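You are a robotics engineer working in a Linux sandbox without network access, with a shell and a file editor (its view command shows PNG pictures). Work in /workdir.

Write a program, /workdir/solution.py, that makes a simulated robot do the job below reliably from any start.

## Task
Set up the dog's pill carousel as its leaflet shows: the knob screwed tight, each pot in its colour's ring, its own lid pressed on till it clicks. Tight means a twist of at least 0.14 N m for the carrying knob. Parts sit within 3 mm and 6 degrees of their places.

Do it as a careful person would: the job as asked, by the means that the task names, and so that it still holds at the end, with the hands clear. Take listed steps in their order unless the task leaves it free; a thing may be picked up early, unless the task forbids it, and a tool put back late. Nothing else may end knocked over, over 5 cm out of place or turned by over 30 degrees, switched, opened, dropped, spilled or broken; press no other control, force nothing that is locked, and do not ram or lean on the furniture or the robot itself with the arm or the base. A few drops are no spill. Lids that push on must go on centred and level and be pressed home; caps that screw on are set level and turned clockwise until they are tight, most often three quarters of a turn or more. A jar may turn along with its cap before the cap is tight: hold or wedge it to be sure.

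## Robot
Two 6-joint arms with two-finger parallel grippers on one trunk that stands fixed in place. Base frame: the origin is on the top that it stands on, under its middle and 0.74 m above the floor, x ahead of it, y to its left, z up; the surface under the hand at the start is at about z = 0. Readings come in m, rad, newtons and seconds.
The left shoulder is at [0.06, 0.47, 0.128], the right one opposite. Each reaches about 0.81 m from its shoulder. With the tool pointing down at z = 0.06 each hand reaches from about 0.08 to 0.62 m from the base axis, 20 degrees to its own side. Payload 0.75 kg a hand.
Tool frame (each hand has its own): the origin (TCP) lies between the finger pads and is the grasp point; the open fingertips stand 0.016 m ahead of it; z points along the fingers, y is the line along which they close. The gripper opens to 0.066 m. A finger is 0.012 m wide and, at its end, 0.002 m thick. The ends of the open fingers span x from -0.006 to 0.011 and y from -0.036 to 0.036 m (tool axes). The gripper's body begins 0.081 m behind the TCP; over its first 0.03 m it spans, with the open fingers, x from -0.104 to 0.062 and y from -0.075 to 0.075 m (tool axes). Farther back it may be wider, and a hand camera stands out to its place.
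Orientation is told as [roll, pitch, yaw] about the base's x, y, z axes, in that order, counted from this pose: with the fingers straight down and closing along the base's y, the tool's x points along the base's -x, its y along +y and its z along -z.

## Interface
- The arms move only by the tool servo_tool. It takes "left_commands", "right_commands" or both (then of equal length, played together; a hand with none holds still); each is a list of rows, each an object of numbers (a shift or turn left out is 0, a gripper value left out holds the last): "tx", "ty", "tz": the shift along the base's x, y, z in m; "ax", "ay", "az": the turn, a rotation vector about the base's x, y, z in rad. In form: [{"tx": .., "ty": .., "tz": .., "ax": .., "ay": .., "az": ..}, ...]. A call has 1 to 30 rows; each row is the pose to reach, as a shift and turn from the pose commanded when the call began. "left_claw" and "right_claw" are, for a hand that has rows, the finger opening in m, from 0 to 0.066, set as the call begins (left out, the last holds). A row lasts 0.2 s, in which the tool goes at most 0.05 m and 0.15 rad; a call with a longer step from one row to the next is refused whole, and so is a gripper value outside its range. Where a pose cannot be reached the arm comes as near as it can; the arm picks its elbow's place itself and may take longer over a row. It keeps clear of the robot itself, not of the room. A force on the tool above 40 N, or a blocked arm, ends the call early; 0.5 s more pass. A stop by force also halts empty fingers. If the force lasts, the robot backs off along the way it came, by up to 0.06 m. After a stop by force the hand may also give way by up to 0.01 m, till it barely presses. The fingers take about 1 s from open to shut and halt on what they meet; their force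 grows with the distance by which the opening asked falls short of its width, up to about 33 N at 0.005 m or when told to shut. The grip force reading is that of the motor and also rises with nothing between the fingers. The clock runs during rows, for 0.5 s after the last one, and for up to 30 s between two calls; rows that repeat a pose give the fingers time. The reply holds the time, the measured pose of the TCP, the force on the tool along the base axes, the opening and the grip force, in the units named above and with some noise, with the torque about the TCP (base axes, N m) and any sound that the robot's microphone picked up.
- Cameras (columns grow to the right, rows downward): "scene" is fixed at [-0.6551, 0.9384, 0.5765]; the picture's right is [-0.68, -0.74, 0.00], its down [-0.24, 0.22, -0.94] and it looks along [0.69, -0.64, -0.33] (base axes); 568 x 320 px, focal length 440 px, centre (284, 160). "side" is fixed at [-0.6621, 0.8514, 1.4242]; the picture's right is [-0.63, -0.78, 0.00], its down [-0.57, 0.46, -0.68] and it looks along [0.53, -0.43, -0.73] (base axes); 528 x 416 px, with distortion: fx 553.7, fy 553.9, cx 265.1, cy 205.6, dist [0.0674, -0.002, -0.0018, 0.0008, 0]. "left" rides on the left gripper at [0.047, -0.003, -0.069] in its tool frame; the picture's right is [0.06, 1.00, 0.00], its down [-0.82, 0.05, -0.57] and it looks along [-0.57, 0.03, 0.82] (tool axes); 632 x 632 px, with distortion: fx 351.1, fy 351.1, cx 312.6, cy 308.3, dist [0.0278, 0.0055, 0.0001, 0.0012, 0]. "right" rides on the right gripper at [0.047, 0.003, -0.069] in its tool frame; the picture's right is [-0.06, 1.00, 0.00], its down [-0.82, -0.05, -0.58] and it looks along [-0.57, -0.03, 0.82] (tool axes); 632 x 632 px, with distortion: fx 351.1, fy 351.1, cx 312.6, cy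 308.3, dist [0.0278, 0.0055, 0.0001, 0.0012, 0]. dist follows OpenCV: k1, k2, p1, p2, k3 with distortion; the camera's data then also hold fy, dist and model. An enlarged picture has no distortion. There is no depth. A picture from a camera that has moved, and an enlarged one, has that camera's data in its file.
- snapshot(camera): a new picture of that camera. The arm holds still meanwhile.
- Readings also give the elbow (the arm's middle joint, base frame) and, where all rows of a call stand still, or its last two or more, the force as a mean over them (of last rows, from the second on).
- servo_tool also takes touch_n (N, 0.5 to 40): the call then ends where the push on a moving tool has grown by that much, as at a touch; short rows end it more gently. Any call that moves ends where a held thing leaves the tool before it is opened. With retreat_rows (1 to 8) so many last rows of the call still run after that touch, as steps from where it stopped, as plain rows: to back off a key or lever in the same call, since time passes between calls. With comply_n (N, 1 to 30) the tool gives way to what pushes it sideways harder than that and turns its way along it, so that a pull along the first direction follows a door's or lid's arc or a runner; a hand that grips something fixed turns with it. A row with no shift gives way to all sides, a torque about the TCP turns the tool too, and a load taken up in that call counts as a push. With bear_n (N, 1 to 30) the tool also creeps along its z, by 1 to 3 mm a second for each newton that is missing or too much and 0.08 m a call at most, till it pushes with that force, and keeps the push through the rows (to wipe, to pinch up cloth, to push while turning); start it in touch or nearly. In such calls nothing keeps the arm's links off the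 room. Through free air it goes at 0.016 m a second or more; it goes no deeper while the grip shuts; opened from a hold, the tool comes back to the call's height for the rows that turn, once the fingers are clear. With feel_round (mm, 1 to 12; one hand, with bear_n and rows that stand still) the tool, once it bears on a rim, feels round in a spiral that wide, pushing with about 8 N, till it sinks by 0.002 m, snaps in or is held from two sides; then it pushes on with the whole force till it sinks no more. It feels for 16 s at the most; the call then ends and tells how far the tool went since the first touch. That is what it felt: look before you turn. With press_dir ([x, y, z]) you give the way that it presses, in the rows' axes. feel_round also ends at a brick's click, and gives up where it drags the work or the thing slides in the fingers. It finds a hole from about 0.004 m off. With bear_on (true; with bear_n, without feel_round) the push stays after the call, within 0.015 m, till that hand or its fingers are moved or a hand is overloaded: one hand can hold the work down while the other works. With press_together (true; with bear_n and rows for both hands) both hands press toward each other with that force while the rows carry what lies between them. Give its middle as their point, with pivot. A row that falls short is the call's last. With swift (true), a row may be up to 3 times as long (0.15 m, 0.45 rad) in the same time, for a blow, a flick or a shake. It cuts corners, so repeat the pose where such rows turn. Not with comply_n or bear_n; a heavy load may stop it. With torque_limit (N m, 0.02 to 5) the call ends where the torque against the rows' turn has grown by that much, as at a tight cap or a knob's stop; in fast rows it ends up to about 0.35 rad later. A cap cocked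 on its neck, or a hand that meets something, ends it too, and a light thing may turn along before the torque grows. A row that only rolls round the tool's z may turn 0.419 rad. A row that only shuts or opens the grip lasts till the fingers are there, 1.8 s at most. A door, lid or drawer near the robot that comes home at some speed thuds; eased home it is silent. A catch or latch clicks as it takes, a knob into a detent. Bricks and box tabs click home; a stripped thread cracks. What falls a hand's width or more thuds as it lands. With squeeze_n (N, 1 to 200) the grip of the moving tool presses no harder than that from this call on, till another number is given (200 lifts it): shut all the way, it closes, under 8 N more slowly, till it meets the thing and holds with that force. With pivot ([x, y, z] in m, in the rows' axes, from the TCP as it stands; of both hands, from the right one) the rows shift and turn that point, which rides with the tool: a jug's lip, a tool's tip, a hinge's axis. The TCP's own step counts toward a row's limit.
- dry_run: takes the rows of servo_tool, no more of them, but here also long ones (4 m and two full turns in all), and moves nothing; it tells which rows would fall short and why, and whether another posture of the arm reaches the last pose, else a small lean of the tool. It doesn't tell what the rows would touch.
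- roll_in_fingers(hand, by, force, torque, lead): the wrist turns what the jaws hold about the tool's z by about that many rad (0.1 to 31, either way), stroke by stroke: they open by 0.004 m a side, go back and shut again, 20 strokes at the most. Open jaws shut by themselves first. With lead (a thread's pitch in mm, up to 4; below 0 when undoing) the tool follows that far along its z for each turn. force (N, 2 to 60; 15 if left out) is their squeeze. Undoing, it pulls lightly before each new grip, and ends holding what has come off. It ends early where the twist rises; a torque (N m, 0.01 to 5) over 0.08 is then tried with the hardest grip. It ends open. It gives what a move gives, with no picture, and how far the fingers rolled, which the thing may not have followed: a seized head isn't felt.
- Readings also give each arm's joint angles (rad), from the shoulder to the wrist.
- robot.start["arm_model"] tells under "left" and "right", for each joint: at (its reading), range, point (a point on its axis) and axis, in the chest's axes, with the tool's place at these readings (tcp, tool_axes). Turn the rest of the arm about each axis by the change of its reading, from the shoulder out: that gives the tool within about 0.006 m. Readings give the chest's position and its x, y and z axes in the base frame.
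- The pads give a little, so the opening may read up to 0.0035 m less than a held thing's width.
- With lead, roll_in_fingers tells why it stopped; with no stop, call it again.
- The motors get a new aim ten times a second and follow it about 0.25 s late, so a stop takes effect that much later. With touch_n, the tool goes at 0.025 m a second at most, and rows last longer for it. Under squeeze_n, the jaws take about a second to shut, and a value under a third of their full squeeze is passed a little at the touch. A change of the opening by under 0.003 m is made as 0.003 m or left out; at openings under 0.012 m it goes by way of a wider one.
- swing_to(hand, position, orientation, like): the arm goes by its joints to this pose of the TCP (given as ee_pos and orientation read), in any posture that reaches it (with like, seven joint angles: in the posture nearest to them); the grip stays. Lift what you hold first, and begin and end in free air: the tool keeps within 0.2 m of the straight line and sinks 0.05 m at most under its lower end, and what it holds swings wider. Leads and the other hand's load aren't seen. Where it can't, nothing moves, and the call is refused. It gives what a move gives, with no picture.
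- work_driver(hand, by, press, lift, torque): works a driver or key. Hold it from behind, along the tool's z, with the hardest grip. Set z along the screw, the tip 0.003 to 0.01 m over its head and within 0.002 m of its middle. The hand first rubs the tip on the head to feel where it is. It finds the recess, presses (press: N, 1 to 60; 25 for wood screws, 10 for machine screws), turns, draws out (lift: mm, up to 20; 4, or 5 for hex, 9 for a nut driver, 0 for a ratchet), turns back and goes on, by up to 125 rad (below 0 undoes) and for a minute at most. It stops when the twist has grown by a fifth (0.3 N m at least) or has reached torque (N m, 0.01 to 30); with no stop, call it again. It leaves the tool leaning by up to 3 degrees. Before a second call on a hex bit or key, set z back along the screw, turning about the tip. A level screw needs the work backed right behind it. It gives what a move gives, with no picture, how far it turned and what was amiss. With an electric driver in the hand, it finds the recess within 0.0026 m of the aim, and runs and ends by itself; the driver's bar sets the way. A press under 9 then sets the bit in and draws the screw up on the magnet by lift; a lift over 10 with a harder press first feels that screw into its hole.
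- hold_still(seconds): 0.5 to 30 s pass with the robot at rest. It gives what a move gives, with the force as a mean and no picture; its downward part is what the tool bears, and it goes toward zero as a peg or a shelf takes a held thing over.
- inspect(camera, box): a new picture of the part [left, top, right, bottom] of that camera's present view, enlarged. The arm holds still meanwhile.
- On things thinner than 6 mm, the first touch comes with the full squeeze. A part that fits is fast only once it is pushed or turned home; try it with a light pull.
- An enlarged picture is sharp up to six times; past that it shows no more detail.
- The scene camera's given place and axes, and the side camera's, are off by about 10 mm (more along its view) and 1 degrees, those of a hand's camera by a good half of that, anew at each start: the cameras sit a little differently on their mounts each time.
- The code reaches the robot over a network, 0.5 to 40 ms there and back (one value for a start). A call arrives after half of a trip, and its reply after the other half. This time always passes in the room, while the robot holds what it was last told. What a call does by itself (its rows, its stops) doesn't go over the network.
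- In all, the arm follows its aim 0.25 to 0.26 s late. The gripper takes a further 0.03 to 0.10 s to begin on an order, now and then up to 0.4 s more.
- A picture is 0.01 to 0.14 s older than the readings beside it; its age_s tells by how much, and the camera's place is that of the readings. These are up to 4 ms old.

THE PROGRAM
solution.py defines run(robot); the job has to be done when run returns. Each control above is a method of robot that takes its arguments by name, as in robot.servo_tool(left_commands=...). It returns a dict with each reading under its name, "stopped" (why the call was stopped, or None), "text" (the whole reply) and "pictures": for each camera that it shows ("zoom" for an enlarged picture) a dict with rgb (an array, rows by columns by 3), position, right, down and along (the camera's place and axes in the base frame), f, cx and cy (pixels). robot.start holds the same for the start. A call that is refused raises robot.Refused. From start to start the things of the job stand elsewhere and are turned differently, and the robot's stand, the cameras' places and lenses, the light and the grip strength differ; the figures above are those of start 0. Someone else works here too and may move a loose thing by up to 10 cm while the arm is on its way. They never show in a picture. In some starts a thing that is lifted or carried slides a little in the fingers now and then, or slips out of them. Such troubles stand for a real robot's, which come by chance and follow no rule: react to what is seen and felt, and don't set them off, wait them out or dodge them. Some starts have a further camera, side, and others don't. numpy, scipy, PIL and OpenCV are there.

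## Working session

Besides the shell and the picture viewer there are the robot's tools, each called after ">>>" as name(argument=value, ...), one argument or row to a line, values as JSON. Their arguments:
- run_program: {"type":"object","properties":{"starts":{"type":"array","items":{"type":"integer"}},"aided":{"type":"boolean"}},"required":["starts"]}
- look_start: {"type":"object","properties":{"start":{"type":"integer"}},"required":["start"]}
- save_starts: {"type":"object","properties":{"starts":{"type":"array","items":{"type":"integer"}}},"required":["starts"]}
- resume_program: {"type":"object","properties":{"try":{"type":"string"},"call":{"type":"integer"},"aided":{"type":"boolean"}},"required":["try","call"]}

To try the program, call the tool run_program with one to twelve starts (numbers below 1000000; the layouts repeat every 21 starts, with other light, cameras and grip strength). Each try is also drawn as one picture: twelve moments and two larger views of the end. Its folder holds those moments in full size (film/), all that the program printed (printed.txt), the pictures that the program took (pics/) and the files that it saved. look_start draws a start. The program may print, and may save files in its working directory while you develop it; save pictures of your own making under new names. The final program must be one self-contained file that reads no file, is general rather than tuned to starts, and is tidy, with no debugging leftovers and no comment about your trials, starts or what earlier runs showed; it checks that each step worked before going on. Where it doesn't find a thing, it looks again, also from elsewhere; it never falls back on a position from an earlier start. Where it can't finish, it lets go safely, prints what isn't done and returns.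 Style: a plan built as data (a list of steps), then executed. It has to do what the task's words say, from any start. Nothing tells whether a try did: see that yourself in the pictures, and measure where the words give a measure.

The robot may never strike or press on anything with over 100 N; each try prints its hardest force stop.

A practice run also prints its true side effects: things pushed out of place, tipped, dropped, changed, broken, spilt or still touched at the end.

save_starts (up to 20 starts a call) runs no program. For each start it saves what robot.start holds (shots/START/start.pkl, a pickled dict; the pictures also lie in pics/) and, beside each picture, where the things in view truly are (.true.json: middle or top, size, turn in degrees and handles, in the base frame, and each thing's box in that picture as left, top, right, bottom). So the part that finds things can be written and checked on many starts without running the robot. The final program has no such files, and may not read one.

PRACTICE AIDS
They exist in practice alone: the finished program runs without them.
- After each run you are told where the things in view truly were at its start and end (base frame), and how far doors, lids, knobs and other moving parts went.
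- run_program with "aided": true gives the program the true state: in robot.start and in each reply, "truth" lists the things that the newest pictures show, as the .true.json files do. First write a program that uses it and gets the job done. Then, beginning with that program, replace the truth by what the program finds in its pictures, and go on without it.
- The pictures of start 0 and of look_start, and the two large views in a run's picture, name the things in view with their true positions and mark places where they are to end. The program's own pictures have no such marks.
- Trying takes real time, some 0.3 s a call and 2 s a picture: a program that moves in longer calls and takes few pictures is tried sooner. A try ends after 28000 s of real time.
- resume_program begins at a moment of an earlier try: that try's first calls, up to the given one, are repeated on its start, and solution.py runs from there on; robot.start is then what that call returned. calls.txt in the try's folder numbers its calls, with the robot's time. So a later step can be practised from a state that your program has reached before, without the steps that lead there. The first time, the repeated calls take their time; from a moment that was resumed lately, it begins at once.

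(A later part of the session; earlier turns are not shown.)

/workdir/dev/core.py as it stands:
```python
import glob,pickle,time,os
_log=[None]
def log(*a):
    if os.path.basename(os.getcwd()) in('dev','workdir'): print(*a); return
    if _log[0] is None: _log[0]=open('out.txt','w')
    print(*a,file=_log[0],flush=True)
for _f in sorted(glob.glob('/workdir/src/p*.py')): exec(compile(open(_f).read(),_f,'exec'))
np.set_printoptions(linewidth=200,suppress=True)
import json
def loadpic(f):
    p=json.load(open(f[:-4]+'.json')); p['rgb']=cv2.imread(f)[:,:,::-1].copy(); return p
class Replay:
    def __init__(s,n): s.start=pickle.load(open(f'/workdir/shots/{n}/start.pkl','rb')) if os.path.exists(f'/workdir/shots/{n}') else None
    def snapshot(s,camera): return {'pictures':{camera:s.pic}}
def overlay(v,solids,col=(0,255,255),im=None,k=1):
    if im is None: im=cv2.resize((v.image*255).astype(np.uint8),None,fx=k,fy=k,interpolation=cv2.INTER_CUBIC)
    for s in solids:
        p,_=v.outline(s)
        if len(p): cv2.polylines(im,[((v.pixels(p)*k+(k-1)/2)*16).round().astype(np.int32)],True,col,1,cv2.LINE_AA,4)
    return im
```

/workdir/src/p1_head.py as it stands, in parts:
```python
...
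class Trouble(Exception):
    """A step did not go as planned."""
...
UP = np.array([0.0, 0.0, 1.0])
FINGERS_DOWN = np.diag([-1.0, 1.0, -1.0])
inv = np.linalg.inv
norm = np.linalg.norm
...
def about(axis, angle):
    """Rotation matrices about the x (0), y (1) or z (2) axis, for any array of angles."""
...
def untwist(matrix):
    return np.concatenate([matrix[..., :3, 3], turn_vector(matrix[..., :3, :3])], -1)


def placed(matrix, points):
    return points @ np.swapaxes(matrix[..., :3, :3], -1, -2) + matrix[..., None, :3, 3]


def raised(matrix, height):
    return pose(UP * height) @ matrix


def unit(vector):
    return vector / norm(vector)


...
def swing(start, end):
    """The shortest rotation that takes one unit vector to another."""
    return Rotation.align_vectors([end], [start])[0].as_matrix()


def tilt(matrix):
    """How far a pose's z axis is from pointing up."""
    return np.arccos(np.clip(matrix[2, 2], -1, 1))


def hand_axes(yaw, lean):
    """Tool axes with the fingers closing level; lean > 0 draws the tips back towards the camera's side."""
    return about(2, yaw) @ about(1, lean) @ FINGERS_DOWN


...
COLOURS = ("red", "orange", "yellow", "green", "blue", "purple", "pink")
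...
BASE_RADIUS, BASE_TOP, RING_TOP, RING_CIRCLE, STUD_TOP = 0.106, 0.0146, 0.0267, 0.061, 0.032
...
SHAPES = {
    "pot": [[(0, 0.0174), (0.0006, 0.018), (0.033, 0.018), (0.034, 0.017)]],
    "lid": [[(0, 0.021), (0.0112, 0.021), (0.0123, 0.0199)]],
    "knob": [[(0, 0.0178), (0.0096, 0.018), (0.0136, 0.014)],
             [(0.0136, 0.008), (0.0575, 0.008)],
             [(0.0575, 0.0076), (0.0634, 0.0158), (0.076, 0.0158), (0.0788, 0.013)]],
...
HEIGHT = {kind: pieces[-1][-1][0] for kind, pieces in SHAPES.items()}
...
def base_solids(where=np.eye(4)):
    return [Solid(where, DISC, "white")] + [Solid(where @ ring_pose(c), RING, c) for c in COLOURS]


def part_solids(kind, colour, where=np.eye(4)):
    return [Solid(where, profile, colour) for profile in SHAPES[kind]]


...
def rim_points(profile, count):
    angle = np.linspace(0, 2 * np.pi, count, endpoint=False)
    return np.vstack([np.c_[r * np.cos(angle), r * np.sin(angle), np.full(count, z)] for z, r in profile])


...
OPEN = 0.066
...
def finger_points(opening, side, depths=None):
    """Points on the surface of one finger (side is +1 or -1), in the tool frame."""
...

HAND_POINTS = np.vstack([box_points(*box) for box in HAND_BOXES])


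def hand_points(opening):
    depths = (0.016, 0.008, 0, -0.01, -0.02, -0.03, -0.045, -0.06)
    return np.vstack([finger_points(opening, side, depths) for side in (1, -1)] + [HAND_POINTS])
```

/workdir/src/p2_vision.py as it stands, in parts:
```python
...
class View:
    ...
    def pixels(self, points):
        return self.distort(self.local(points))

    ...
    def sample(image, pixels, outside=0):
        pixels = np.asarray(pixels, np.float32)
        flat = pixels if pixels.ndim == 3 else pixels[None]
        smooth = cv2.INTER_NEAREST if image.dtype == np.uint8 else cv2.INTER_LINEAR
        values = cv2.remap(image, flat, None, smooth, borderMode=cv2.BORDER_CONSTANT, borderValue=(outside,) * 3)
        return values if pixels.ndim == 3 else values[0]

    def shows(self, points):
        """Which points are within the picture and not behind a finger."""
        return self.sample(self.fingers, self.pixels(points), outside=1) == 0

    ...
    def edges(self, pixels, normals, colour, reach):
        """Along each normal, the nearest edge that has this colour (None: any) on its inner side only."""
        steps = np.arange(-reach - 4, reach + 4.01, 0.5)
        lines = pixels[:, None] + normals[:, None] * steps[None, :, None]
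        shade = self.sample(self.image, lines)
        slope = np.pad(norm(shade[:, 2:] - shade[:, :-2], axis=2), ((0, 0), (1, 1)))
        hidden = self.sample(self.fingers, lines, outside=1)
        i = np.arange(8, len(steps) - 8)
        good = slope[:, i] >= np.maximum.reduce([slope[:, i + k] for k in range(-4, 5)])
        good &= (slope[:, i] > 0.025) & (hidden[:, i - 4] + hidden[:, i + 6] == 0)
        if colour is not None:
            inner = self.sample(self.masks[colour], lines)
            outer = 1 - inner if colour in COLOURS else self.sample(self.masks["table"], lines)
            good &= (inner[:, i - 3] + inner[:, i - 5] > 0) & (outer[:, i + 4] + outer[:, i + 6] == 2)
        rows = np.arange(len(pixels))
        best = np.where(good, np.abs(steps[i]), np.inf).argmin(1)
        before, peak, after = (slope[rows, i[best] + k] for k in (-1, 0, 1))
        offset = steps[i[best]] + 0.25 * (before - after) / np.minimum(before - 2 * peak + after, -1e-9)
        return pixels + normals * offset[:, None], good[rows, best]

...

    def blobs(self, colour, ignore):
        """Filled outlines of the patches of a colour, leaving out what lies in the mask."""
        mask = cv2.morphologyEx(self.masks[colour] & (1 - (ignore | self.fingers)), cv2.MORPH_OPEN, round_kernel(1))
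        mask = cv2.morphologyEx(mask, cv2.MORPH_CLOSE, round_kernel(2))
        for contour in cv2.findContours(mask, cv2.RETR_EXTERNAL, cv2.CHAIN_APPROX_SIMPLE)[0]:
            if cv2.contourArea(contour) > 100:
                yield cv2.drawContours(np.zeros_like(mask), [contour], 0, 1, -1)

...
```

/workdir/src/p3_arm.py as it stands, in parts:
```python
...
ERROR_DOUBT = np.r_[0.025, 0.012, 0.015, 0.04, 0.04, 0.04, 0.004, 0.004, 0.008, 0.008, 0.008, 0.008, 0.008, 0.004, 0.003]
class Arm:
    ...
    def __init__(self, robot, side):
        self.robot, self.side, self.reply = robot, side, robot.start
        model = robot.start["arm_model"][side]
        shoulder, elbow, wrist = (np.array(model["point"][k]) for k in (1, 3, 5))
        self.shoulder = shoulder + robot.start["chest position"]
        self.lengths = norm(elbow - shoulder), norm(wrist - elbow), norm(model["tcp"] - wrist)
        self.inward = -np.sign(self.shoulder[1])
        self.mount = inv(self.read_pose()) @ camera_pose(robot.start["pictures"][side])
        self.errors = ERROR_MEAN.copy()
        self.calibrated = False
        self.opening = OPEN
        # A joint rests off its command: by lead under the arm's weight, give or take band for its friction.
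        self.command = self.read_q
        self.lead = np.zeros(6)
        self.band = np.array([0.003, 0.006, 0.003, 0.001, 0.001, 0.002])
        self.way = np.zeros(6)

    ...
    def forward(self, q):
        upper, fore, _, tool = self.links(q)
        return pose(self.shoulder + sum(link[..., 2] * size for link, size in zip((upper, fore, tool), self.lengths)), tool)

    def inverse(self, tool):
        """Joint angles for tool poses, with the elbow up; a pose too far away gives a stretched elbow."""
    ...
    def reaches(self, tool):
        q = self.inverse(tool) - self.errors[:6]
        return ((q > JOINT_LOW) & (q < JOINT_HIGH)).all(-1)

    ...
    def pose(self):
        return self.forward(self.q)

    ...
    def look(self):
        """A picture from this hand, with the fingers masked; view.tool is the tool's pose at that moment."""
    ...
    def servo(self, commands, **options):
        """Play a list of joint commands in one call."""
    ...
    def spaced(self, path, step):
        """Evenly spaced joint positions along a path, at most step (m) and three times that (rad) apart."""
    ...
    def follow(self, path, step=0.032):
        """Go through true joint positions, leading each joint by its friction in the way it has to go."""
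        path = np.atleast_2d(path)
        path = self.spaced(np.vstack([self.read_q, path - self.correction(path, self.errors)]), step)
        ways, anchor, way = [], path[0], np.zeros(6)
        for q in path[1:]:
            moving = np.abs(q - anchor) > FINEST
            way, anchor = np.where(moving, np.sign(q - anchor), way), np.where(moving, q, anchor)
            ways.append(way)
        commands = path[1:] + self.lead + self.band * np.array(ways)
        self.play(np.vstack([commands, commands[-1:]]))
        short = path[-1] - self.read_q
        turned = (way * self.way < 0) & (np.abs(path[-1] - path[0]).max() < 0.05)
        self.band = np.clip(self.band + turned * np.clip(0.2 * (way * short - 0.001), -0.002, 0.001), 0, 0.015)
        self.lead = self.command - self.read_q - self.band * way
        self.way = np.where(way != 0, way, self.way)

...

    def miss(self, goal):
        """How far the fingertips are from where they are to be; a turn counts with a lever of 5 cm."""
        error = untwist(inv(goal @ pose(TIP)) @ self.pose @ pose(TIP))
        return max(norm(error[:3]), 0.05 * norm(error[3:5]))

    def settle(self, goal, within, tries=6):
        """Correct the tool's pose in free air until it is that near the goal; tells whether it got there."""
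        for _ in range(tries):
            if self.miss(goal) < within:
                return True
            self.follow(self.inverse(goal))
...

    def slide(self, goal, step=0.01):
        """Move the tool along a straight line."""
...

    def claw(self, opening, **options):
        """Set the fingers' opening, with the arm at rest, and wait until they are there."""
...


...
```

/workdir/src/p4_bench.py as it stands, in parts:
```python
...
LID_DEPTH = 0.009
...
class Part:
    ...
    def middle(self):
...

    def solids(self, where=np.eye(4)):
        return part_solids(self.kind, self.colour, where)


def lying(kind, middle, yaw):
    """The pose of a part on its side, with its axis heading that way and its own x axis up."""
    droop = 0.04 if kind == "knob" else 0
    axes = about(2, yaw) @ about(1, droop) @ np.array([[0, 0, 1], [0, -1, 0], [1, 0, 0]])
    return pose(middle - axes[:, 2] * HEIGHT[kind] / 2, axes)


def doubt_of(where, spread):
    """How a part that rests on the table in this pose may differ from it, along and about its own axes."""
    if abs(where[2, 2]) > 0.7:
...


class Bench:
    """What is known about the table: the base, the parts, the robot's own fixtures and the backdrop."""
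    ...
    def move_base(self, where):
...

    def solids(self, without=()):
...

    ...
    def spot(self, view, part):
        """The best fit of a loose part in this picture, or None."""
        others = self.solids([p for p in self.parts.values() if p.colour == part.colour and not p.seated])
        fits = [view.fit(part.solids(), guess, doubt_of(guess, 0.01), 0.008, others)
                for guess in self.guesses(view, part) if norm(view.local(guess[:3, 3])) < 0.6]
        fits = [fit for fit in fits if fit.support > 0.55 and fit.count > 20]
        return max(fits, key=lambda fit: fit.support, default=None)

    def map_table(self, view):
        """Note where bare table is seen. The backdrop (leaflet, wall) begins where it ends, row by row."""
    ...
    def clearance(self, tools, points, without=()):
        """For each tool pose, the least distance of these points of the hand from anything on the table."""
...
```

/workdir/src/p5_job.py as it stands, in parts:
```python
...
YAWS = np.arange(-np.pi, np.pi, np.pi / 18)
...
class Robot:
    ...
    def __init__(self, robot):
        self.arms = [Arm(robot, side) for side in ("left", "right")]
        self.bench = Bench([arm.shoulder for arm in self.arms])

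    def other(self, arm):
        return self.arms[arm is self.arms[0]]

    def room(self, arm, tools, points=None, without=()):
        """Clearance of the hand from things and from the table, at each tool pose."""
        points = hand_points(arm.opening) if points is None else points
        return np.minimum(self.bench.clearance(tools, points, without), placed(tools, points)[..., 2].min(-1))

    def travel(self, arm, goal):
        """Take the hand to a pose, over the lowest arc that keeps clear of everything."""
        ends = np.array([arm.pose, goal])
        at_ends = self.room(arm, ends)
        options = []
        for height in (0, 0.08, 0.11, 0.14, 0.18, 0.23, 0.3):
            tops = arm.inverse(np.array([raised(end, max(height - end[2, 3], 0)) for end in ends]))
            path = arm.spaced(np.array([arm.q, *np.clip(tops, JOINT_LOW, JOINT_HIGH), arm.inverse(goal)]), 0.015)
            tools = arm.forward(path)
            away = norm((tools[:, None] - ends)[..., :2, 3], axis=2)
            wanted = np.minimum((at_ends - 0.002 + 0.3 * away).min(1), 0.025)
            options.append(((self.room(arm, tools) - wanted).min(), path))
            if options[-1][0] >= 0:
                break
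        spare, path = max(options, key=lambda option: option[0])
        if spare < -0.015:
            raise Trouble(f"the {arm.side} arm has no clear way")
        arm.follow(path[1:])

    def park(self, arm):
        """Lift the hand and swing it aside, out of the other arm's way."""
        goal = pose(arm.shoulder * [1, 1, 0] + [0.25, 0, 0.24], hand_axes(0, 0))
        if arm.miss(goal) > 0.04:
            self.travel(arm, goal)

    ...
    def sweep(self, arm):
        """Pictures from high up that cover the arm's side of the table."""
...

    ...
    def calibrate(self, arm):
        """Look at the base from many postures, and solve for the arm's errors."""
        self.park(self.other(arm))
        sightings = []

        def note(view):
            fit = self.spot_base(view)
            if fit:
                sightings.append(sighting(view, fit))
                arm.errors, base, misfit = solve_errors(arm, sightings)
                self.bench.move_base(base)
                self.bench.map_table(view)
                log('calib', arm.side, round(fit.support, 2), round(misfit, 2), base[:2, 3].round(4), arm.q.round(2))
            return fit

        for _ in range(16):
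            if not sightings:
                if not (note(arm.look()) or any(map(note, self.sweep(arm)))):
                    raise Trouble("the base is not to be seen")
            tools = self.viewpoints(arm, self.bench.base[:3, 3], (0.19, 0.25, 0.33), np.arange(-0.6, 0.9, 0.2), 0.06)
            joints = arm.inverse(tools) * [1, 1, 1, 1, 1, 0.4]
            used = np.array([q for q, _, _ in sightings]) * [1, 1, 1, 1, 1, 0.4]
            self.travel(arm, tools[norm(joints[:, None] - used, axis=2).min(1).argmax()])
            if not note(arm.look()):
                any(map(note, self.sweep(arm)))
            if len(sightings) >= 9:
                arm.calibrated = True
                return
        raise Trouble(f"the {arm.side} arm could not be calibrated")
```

View /workdir/dev/t.png

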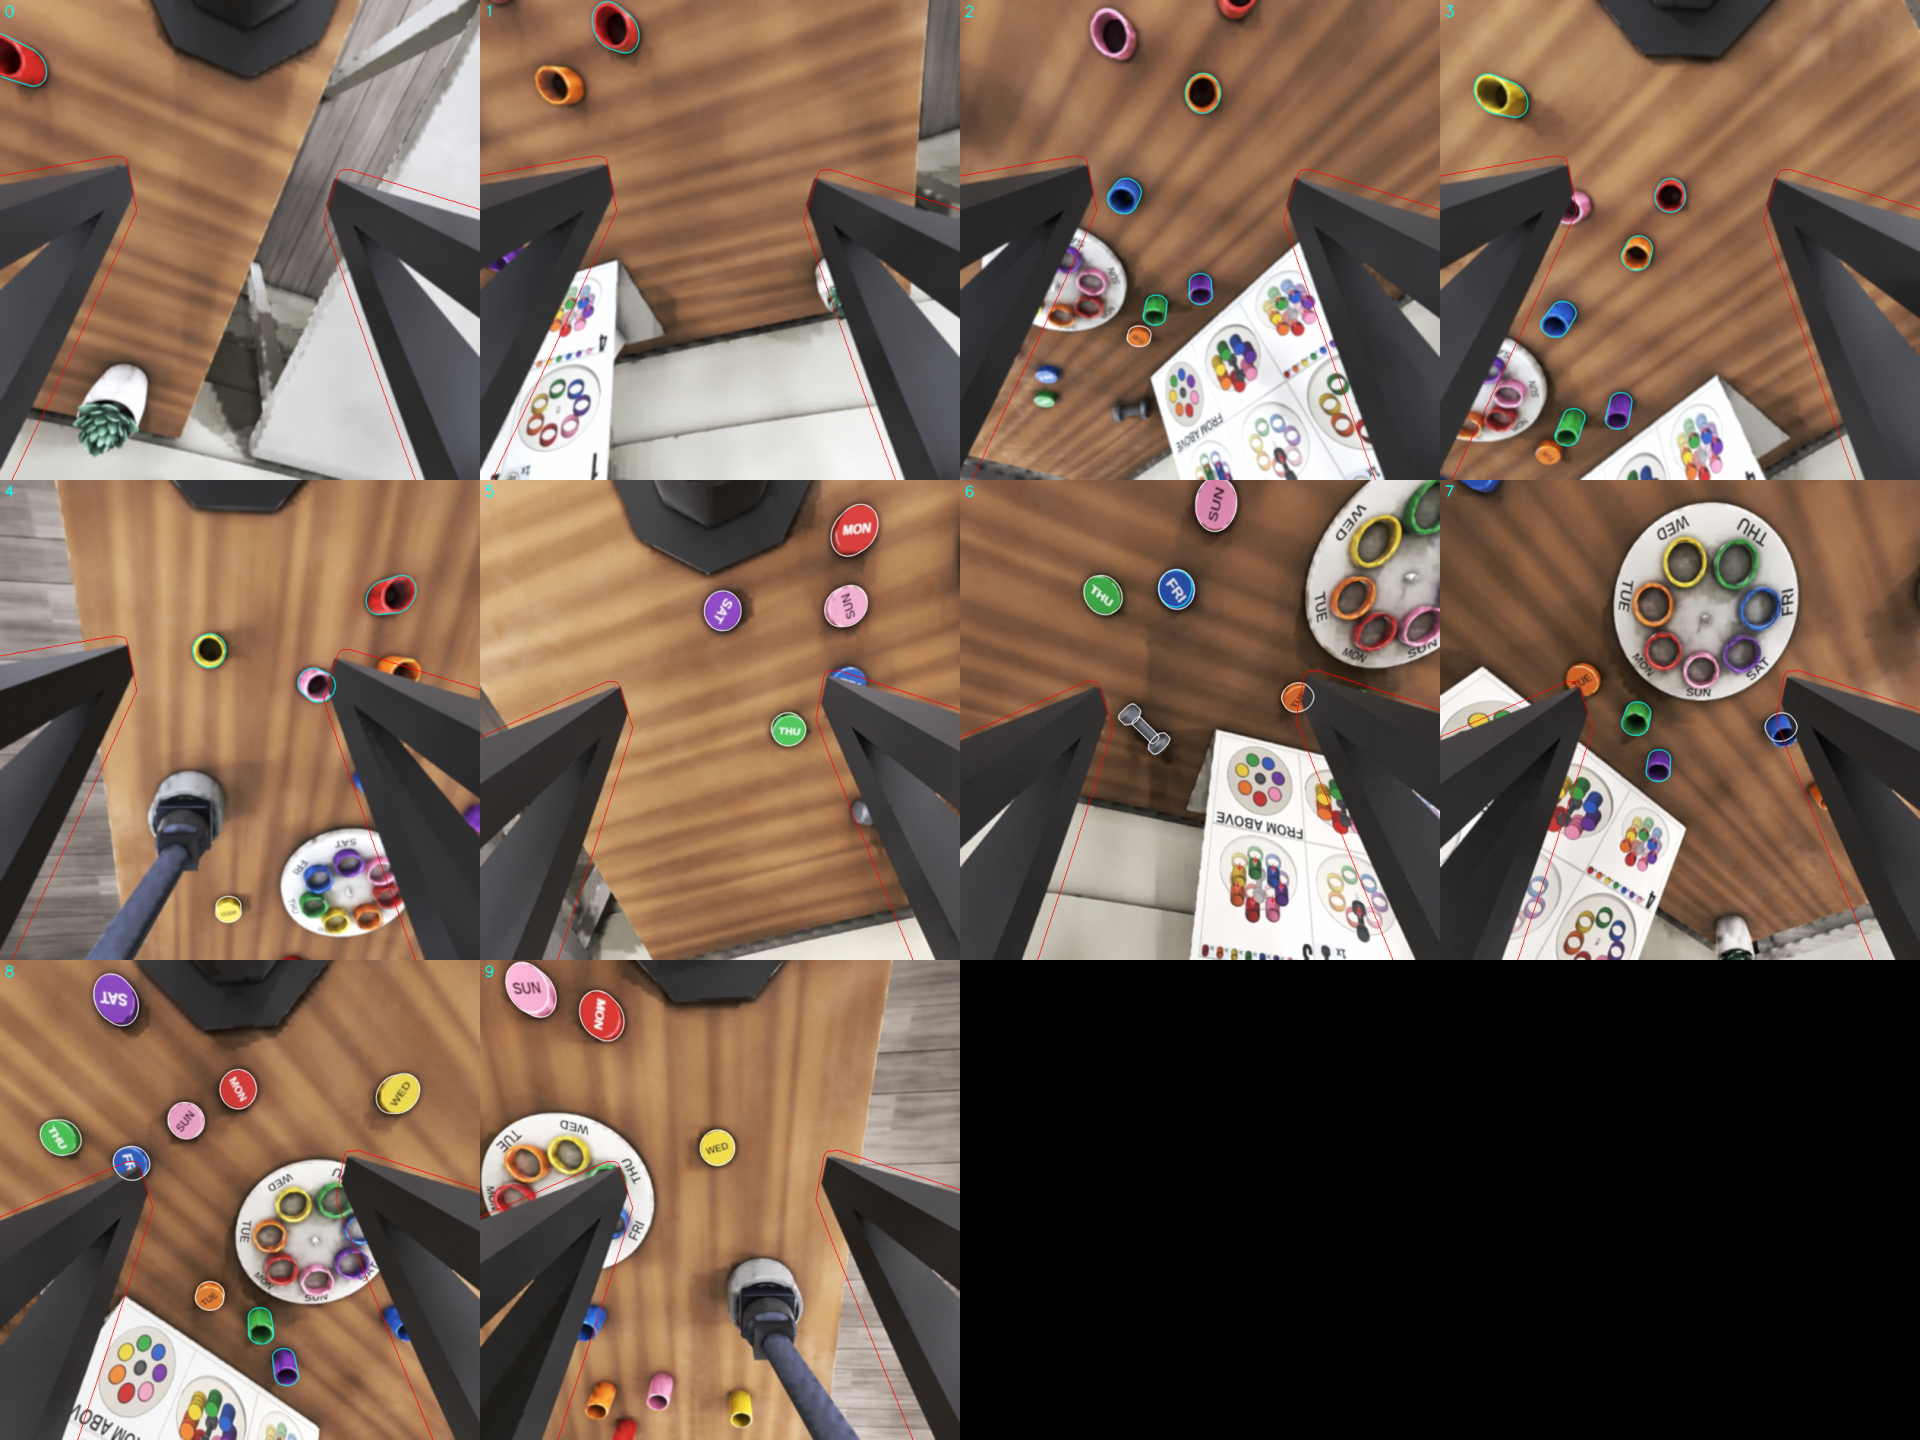

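```bash
cd /workdir; python - <<'E'
p='src/p2_vision.py'; s=open(p).read()
s=s.replace('''        if colour is not None:
            inner = self.sample(self.masks[colour], lines)
            outer = 1 - inner if colour in COLOURS else self.sample(self.masks["table"], lines)
            good &= (inner[:, i - 3] + inner[:, i - 5] > 0) & (outer[:, i + 4] + outer[:, i + 6] == 2)
''','''        inner = self.sample(self.masks[colour], lines)
        outer = self.sample(self.masks["table"], lines) if colour == "white" else 1 - inner
        differs = outer[:, i + 4] + outer[:, i + 6] == 2
        if colour == "grey":
            differs |= shade[:, i + 4, 1] > 1.3 * shade[:, i - 4, 1]
        good &= (inner[:, i - 3] + inner[:, i - 5] > 0) & differs
''').replace("that has this colour (None: any) on its inner side only","that has this colour on its inner side only")
s=s.replace('''    def blobs(self''','''    def brightness(self, where, height, radius):
        """Brightness at the visible points of a circle round a body's axis."""
        points = placed(where, rim_points([(height, radius)], 36))
        return self.sample(self.value, self.pixels(points))[self.shows(points)]

    def blobs(self''')
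open(p,'w').write(s)
p='src/p3_arm.py'; s=open(p).read()
s=s.replace('''        self.lead = self.command - self.read_q - self.band * way
''','''        self.lead += 0.75 * (self.command - self.read_q - self.band * way - self.lead)
''')
s=s.replace('''    def miss(self''','''    def reset(self):
        """Command the present pose outright; after a contact, the command is not known otherwise."""
        self.command, self.lead = self.read_q, np.zeros(6)
        self.reply = self.robot.swing_to(hand=self.side, position=self.reply[f"{self.side}_ee_pos"],
                                         orientation=self.reply[f"{self.side}_orientation"],
                                         like=self.reply[f"{self.side}_joint angles"])

    def miss(self''')
s=s.replace("        self.opening = OPEN\n","        self.opening = OPEN\n        self.load = self.in_hand = None\n")
open(p,'w').write(s)
p='src/p1_head.py'; s=open(p).read()
a=s.index('def hand_points')
s=s[:a]+'''def both_fingers(opening):
    depths = (0.016, 0.008, 0, -0.01, -0.02, -0.03, -0.045, -0.06)
    return np.vstack([finger_points(opening, side, depths) for side in (1, -1)])

'''
s=s.replace("HAND_POINTS =","BODY_POINTS =")
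open(p,'w').write(s)
p='src/p5_job.py'; s=open(p).read()
s=s.replace('''    def room(self, arm, tools, points=None, without=()):
        """Clearance of the hand from things and from the table, at each tool pose."""
        points = hand_points(arm.opening) if points is None else points
        return np.minimum(self.bench.clearance(tools, points, without), placed(tools, points)[..., 2].min(-1))
''','''    def room(self, arm, tools):
        """Clearance of the hand and its load from things and from the table, at each tool pose."""
        points = [BODY_POINTS, both_fingers(arm.width)]
        if arm.load:
            points += [placed(arm.in_hand, rim_points(profile, 10)) for profile in SHAPES[arm.load.kind]]
        points = np.vstack(points)
        return np.minimum(self.bench.clearance(tools, points, [arm.load]), placed(tools, points)[..., 2].min(-1))
''')
s=s.replace("        self.park(self.other(arm))\n        sightings","        self.park(self.other(arm))\n        sightings")
s=s.replace("                log('calib'","                #log('calib'")
s+='''
    def agree(self, bases):
        """No arm can tell the offset of its own waist; choose both so that they see the base at one place."""
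        def turned(offsets):
            return [pose(arm.shoulder, about(2, offset)) @ pose(-arm.shoulder) @ base
                    for arm, offset, base in zip(self.arms, offsets, bases)]

        def misfit(offsets):
            left, right = turned(offsets)
            return np.r_[untwist(inv(left) @ right)[[0, 1, 5]] / [0.001, 0.001, 0.004], offsets / ERROR_DOUBT[0]]

        best = least_squares(misfit, np.zeros(2))
        log('agree', best.x, best.cost)
        if best.cost > 15:
            return False
        for arm, offset in zip(self.arms, best.x):
            arm.errors[0] += offset
        self.bench.move_base(turned(best.x)[1])
        return True

    def survey(self, arm):
        """Look the arm's side of the table over, and note where the loose parts are."""
        self.park(self.other(arm))
        best = {}
        for view in self.sweep(arm):
            self.bench.map_table(view)
            for key, part in self.bench.parts.items():
                fit = None if part.seated else self.bench.spot(view, part)
                if fit and fit.support * fit.count ** 0.25 > best.get(key, 0):
                    best[key], part.pose = fit.support * fit.count ** 0.25, fit.pose
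'''
open(p,'w').write(s)
p='src/p4_bench.py'; s=open(p).read()
s=s.replace('''        fits = [fit for fit in fits if fit.support > 0.55 and fit.count > 20]
''','''        fits = [fit for fit in fits if fit.support > 0.5 and fit.count > 25 and part.looks_right(view, fit.pose)]
''')
s=s.replace('''    def solids(self, where=np.eye(4)):
        return part_solids(self.kind, self.colour, where)
''','''    def solids(self, where=np.eye(4)):
        return part_solids(self.kind, self.colour, where)

    def looks_right(self, view, where):
        """A pot's top is a dark opening, a lid's is not."""
        if self.kind == "knob":
            return True
        inside, rim = (view.brightness(where, HEIGHT[self.kind], radius) for radius in (0.009, 0.0165))
        if min(len(inside), len(rim)) < 20:
            return False
        self.dark = np.median(inside) / np.percentile(rim, 75)
        return (np.median(inside) < 0.7 * np.percentile(rim, 75)) == (self.kind == "pot")
''')
open(p,'w').write(s)
E
cat > src/p6_hands.py <<'E'
# ------------------------------------------------------------------------------ handling

PAD = np.array([0.0025, 0.0, 0.01])
HOVER = 0.045
GRIP_HEIGHT = {"pot": 0.022, "lid": 0.0085, "knob": 0.067}
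GRIP_WIDTH = {"pot": 0.036, "lid": 0.042, "knob": 0.0316}
SPINS = pose(rotation=about(2, YAWS))
HELD_DOUBT = [0.003, 0.001, 0.003, 0.01, 0.06, 1e-4]

Move = namedtuple("Move", "cost arm grip pick put")


def grip_on(kind, lean):
    """The tool's pose in a part's frame; the fingers close along the part's y axis."""
    height = GRIP_HEIGHT[kind] + (0.007 * abs(np.sin(lean)) if kind != "knob" else 0)
    return pose(UP * height, hand_axes(0, lean)) @ pose(-PAD)


class Handler(Robot):
    """Choosing grips, and picking and putting parts by eye."""

    def cost(self, arm, tools, opening, part):
        """How awkward each tool pose is for taking or leaving a part; infinite where it is impossible."""
        cost = np.full(len(tools), np.inf)
        good = arm.reaches(tools) & arm.reaches(raised(tools, 0.03)) & (placed(tools, BODY_POINTS)[..., 2].min(1) > 0.01)
        if good.any():
            tools, q = tools[good], arm.inverse(tools[good])
            body = np.minimum(self.bench.clearance(tools, BODY_POINTS, [part]), placed(tools, BODY_POINTS)[..., 2].min(1))
            fingers = self.bench.clearance(tools, both_fingers(opening), [part])
            cost[good] = np.where((body > 0.002) & (fingers > 0), 0, np.inf) + (
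                3 * np.maximum(1 - body / 0.025, 0) ** 2 + 3 * np.maximum(1 - fingers / 0.008, 0) ** 2
                + 2 * np.maximum(0.6 - q[:, 2], 0) + 0.02 * q[:, 5] ** 2 + 2 * np.maximum(0.5 - q[:, 4], 0))
        return cost

    def plan(self, part, goals, leans, seating):
        """The easiest way for one arm to take the part and bring it to one of these poses, or None."""
        best = Move(np.inf, None, None, None, None)
        spins = SPINS if abs(part.pose[2, 2]) > 0.9 else SPINS[::len(SPINS) // 2]
        for lean, penalty in leans:
            grip = grip_on(part.kind, lean)
            picks, puts = part.pose @ spins @ grip, (goals[:, None] @ SPINS @ grip).reshape(-1, 4, 4)
            for arm in self.arms:
                if penalty < best.cost:
                    taking = penalty + self.cost(arm, picks, OPEN, part)
                    if taking.min() < best.cost:
                        leaving = self.cost(arm, puts, GRIP_WIDTH[part.kind] + (0.005 if seating else 0.02), part)
                        if seating and part.kind != "knob":
                            leaving += 0.5 - 0.5 * puts[:, :3, 0] @ unit((goals[0] - self.bench.base)[:3, 3] * [1, 1, 0])
                        move = Move(taking.min() + leaving.min(), arm, grip, picks[taking.argmin()], puts[leaving.argmin()])
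                        best = min(best, move, key=lambda option: option.cost)
        return best if best.arm else None

    def refit(self, view, part, search):
        """Bring a loose part's pose up to date; it has to be about where it was."""
        fit = view.fit(part.solids(), part.pose, doubt_of(part.pose, 0.005), search, self.bench.solids([part]))
        log('  refit', part, round(fit.support, 2), fit.count, (untwist(inv(part.pose) @ fit.pose) * 1000).round(1))
        if fit.support < 0.35:
            fit = self.bench.spot(view, part)
            if not fit or norm(fit.pose[:3, 3] - part.pose[:3, 3]) > 0.015 or fit.pose[:3, 2] @ part.pose[:3, 2] < 0.95:
                part.pose = fit.pose if fit else None
                raise Trouble(f"{part} is not where it was")
            fit = view.fit(part.solids(), pose(fit.pose[:3, 3], part.pose[:3, :3]), doubt_of(part.pose, 0.005), 0.003)
        part.pose = fit.pose

    def pick(self, part, move):
        arm, relative = move.arm, inv(part.pose) @ move.pick
        self.park(self.other(arm))
        if arm.opening < OPEN:
            arm.claw(OPEN)
        self.travel(arm, raised(move.pick, HOVER))
        self.refit(arm.look(), part, 0.012)
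        arm.settle(raised(part.pose @ relative, 0.03), 0.004, 2)
        arm.slide(raised(part.pose @ relative, 0.005))
        self.refit(arm.look(), part, 0.004)
        arm.settle(part.pose @ relative, 0.001, 4)
        log('  at grip', (untwist(inv(part.pose @ relative) @ arm.pose) * 1000).round(1))
        arm.claw(0, squeeze_n=200)
        log('  width', arm.width, arm.reply[arm.side + '_gripper_force'])
        if abs(arm.width - GRIP_WIDTH[part.kind] + 0.0015) > 0.004:
            raise Trouble(f"the fingers missed {part}")
        arm.load, arm.in_hand = part, inv(move.grip)
        arm.slide(raised(arm.pose, 0.025))
        self.check_load(arm, arm.look())

    def check_load(self, arm, view):
        """Measure how the part lies in the fingers."""
        part = arm.load
        fit = view.fit(part.solids(), view.tool @ arm.in_hand, HELD_DOUBT, 0.004, self.bench.solids([part]))
        log('  held', part, round(fit.support, 2), fit.count, (untwist(inv(view.tool @ arm.in_hand) @ fit.pose) * 1000).round(1), arm.width)
        if fit.support < 0.25:
            raise Trouble(f"{part} has slipped")
        arm.in_hand, part.pose = inv(view.tool) @ fit.pose, fit.pose

    def check_base(self, view, search=0.004):
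        others = [s for part in self.bench.parts.values() if part.pose is not None for s in part.solids(part.pose)]
        fit = view.fit(base_solids(), self.bench.base, [0.003, 0.003, 0.001, 0.004, 0.004, 0.02], search, others)
        log('  base', round(fit.support, 2), fit.count, (untwist(inv(self.bench.base) @ fit.pose) * 1000).round(1))
        if fit.support < 0.25:
            raise Trouble("the base is not where it was")
        self.bench.move_base(fit.pose)

    def aligned(self, arm, goal):
        """The tool pose, nearest to the present one, that puts the held part upright on the goal."""
        now = arm.pose @ arm.in_hand
        return pose(goal[:3, 3], swing(now[:3, 2], goal[:3, 2]) @ now[:3, :3]) @ inv(arm.in_hand)
E
cat >> dev/core.py <<'E'
def truth(robot,arm):
    t=robot.snapshot(camera='side' if 'side' in robot.start['pictures'] else 'scene').get('truth'); return t
def ready(robot,cls,key):
    """calibrate + survey, cached per start"""
    R=cls(robot); f=f'/workdir/dev/cache_{key}.pkl'
    for a in R.arms: a.reset()
    if os.path.exists(f):
        errs,R.bench=pickle.load(open(f,'rb'))
        for a,e in zip(R.arms,errs): a.errors=e; a.calibrated=True
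    else:
        bs=[]
        for a in R.arms: R.calibrate(a); bs.append(R.bench.base)
        R.agree(bs); R.bench.bare[:]=0
        for a in R.arms[::-1]: R.survey(a)
        pickle.dump(([a.errors for a in R.arms],R.bench),open(f,'wb'))
        log(R.bench.base[:3,3].round(4),[(str(p),None if p.pose is None else p.middle.round(3).tolist()) for p in R.bench.parts.values()])
    return R
def startkey(robot):
    import hashlib
    return hashlib.md5(repr([robot.start[s+'_joint angles'] for s in('left','right')]).encode()).hexdigest()[:8]
def rep(arm,tag=''):
    r=arm.reply; s=arm.side
    ex={k:v for k,v in r.items() if k not in('text','pictures','truth','clock','stopped') and not k.startswith(('left','right','chest'))}
    log(' ',tag,'t',r['clock'],'p',(arm.pose[:3,3]*1000).round(1),'F',r[s+'_contact_force'],'M',r[s+'_moment'],'w',arm.width,r['stopped'],ex)
E
cat > solution.py <<'E'
import sys; sys.path.insert(0,'/workdir/dev')
from core import *
def run(robot):
    R=ready(robot,Handler,startkey(robot)); B=R.bench
    leans=[(0,0)]+[(s*l,4*l) for l in(.08,.16,.24,.32,.4) for s in(1,-1)]
    for kind,col in(('pot','blue'),('lid','blue'),('pot','green'),('lid','green')):
        part=B.parts[kind,col]; mv=R.plan(part,(B.base@part.seat)[None],leans,True); arm=mv.arm
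        log(part,arm.side,round(mv.cost,2),'lean',tilt(mv.grip@pose(rotation=FINGERS_DOWN)).round(2),'lead',(arm.lead*1000).round())
        R.pick(part,mv)
        top=(RING_TOP-BASE_TOP) if kind=='pot' else LID_DEPTH
        R.travel(arm,raised(mv.put,top+.025))
        for h in(.012,.005,.003):
            v=arm.look(); R.check_load(arm,v); R.check_base(v)
            g=raised(R.aligned(arm,B.base@part.seat),top+h); log('  miss',((arm.pose-g)[:3,3]*1000).round(1)); arm.settle(g,.0008,4)
        v=arm.look(); R.check_load(arm,v); R.check_base(v); g=R.aligned(arm,B.base@part.seat); log('  miss',((arm.pose-g)[:3,3]*1000).round(1))
        for k in range(1,7):
            arm.follow(arm.inverse(raised(g,top+.003-k*.004))); rep(arm,'down'); log('    ',((arm.pose-g)[:3,3]*1000).round(1))
        v=arm.look(); R.check_load(arm,v); R.check_base(v); log('  rel',(untwist(inv(B.base@part.seat)@part.pose)[:3]*1000).round(1),tilt(part.pose))
        if kind=='lid':
            for f in(10,20,30):
                arm.servo([arm.command]*12,bear_n=f); rep(arm,f'bear {f}'); log(arm.reply['text'][:300])
                v=arm.look(); R.check_load(arm,v); R.check_base(v); log('  rel',(untwist(inv(B.base@part.seat)@part.pose)[:3]*1000).round(1),tilt(part.pose))
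        arm.reset(); rep(arm,'reset')
        arm.claw(GRIP_WIDTH[kind]+.006); arm.load=None; part.seated=True; B.move_base(B.base)
        arm.slide(raised(arm.pose,.04)); arm.look()
E
```

```text
(no output)
```

>>> run_program(
  starts=[0],
)

```text
start 0: the program crashed; ended at 83 s after 36 calls; force stops 0; side effects: none; picture: runs/011_start0/film.png
truly, at the start (base frame, m): pill carousel base middle [0.252, -0.151, 0.016], turned -93.0 degrees; day pot middle [0.236, 0.285, 0.017], turned 14.0 degrees; day pot middle [0.263, 0.2, 0.017], turned -167.0 degrees; day pot middle [0.032, 0.223, 0.017], turned 60.0 degrees; day pot middle [0.407, -0.103, 0.017], turned -164.0 degrees; day pot middle [0.259, 0.044, 0.017], turned 150.0 degrees; day pot middle [0.438, -0.019, 0.017], turned -23.0 degrees; day pot middle [0.164, 0.183, 0.017], turned 11.0 degrees; day lid middle [0.181, -0.355, 0.006], turned 73.0 degrees; day lid middle [0.427, -0.189, 0.006], turned 170.0 degrees; day lid middle [0.06, -0.212, 0.006], turned -166.0 degrees; day lid middle [0.373, -0.481, 0.006], turned 68.0 degrees; day lid middle [0.34, -0.397, 0.006], turned 53.0 degrees; day lid middle [0.204, -0.512, 0.006], turned -53.0 degrees; day lid middle [0.251, -0.378, 0.006], turned -178.0 degrees; carrying knob middle [0.54, -0.395, 0.017], turned -124.0 degrees
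truly, at the end (base frame, m): pill carousel base middle [0.252, -0.151, 0.016], turned -93.0 degrees; day pot middle [0.236, 0.285, 0.017], turned 14.0 degrees; day pot middle [0.263, 0.2, 0.017], turned -167.0 degrees; day pot middle [0.032, 0.223, 0.017], turned 60.0 degrees; day pot middle [0.407, -0.103, 0.017], turned -164.0 degrees; day pot middle [0.259, 0.044, 0.017], turned 150.0 degrees; day pot middle [0.438, -0.019, 0.017], turned -23.0 degrees; day pot middle [0.164, 0.183, 0.017], turned 11.0 degrees; day lid middle [0.181, -0.355, 0.006], turned 73.0 degrees; day lid middle [0.427, -0.189, 0.006], turned 170.0 degrees; day lid middle [0.06, -0.212, 0.006], turned -166.0 degrees; day lid middle [0.373, -0.481, 0.006], turned 68.0 degrees; day lid middle [0.34, -0.397, 0.006], turned 53.0 degrees; day lid middle [0.204, -0.512, 0.006], turned -53.0 degrees; day lid middle [0.251, -0.378, 0.006], turned -178.0 degrees; carrying knob middle [0.54, -0.395, 0.017], turned -124.0 degrees
Traceback (most recent call last):
  File "solution.py", line 4, in run
    R=ready(robot,Handler,startkey(robot)); B=R.bench
  File "/workdir/dev/core.py", line 32, in ready
    for a in R.arms: R.calibrate(a); bs.append(R.bench.base)
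                     ~~~~~~~~~~~^^^
  File "/workdir/src/p5_job.py", line 75, in calibrate
    self.park(self.other(arm))
    ~~~~~~~~~^^^^^^^^^^^^^^^^^
  File "/workdir/src/p5_job.py", line 48, in park
    self.travel(arm, goal)
    ~~~~~~~~~~~^^^^^^^^^^^
  File "/workdir/src/p5_job.py", line 41, in travel
    raise Trouble(f"the {arm.side} arm has no clear way")
core.Trouble: the left arm has no clear way
```

```bash
cd /workdir; cat runs/011_start0/out.txt | cut -c1-900
```

```text
cat: runs/011_start0/out.txt: No such file or directory
```

```bash
cd /workdir; python - <<'E'
p='src/p5_job.py'; s=open(p).read()
a=s.index('    def travel('); b=s.index('    def park(')
s=s[:a]+'''    def routes(self, arm, ends):
        """Joint paths between two tool poses: ever higher arcs, then detours by way of a third posture."""
        first, last = arm.inverse(ends)
        for height in (0, 0.08, 0.11, 0.14, 0.18, 0.23):
            tops = arm.inverse(np.array([raised(end, max(height - end[2, 3], 0)) for end in ends]))
            yield np.array([first, *np.clip(tops, JOINT_LOW, JOINT_HIGH), last])
        for _ in range(80):
            tops = arm.inverse(np.array([raised(end, self.dice.uniform(0, 0.1)) for end in ends]))
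            via = tops[0] + (tops[1] - tops[0]) * self.dice.random(6) + self.dice.normal(0, 0.15, 6)
            yield np.array([first, *np.clip([tops[0], via, tops[1]], JOINT_LOW, JOINT_HIGH), last])

    def travel(self, arm, goal):
        """Take the hand to a pose, by the first route that keeps clear of everything."""
        ends = np.array([arm.pose, goal])
        at_ends = self.room(arm, ends)
        best = (-np.inf, None)
        for k, route in enumerate(self.routes(arm, ends)):
            path = arm.spaced(route, 0.015)
            tools = arm.forward(path)
            away = norm((tools[:, None] - ends)[..., :2, 3], axis=2)
            spare = (self.room(arm, tools) - np.minimum((at_ends - 0.002 + 0.3 * away).min(1), 0.025)).min()
            best = max(best, (spare, path), key=lambda option: option[0])
            if spare >= 0:
                break
        if k > 5: log('  route', k, best[0], at_ends, arm.inverse(ends).round(2).tolist())
        if best[0] < -0.012:
            raise Trouble(f"the {arm.side} arm has no clear way")
        arm.follow(best[1][1:])

'''+s[b:]
s=s.replace("        self.bench = Bench([arm.shoulder for arm in self.arms])\n","        self.bench = Bench([arm.shoulder for arm in self.arms])\n        self.dice = np.random.default_rng(0)\n")
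open(p,'w').write(s)
E
```

```text
(no output)
```

>>> run_program(
  starts=[0],
)

```text
start 0: the program crashed; ended at 286 s after 155 calls; force stops 0; side effects: pill lid blue is still touched; picture: runs/012_start0/film.png
truly, at the start (base frame, m): pill carousel base middle [0.252, -0.151, 0.016], turned -93.0 degrees; day pot middle [0.236, 0.285, 0.017], turned 14.0 degrees; day pot middle [0.263, 0.2, 0.017], turned -167.0 degrees; day pot middle [0.032, 0.223, 0.017], turned 60.0 degrees; day pot middle [0.407, -0.103, 0.017], turned -164.0 degrees; day pot middle [0.259, 0.044, 0.017], turned 150.0 degrees; day pot middle [0.438, -0.019, 0.017], turned -23.0 degrees; day pot middle [0.164, 0.183, 0.017], turned 11.0 degrees; day lid middle [0.181, -0.355, 0.006], turned 73.0 degrees; day lid middle [0.427, -0.189, 0.006], turned 170.0 degrees; day lid middle [0.06, -0.212, 0.006], turned -166.0 degrees; day lid middle [0.373, -0.481, 0.006], turned 68.0 degrees; day lid middle [0.34, -0.397, 0.006], turned 53.0 degrees; day lid middle [0.204, -0.512, 0.006], turned -53.0 degrees; day lid middle [0.251, -0.378, 0.006], turned -178.0 degrees; carrying knob middle [0.54, -0.395, 0.017], turned -124.0 degrees
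truly, at the end (base frame, m): pill carousel base middle [0.252, -0.151, 0.016], turned -93.0 degrees; day pot middle [0.236, 0.285, 0.017], turned 14.0 degrees; day pot middle [0.263, 0.2, 0.017], turned -167.0 degrees; day pot middle [0.032, 0.223, 0.017], turned 60.0 degrees; day pot middle [0.407, -0.103, 0.017], turned -164.0 degrees; day pot middle [0.198, -0.121, 0.037], turned 51.0 degrees; day pot middle [0.438, -0.019, 0.017], turned -23.0 degrees; day pot middle [0.164, 0.183, 0.017], turned 11.0 degrees; day lid middle [0.181, -0.355, 0.006], turned 73.0 degrees; day lid middle [0.427, -0.189, 0.006], turned 170.0 degrees; day lid middle [0.06, -0.212, 0.006], turned -166.0 degrees; day lid middle [0.373, -0.481, 0.006], turned 68.0 degrees; day lid middle [0.198, -0.121, 0.051], turned 21.0 degrees; day lid middle [0.204, -0.512, 0.006], turned -53.0 degrees; day lid middle [0.251, -0.378, 0.006], turned -178.0 degrees; carrying knob middle [0.54, -0.395, 0.017], turned -124.0 degrees
Traceback (most recent call last):
  File "solution.py", line 18, in run
    v=arm.look(); R.check_load(arm,v); R.check_base(v); log('  rel',(untwist(inv(B.base@part.seat)@part.pose)[:3]*1000).round(1),tilt(part.pose))
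                  ~~~~~~~~~~~~^^^^^^^
  File "/workdir/src/p6_hands.py", line 91, in check_load
    raise Trouble(f"{part} has slipped")
core.Trouble: the blue lid has slipped
```

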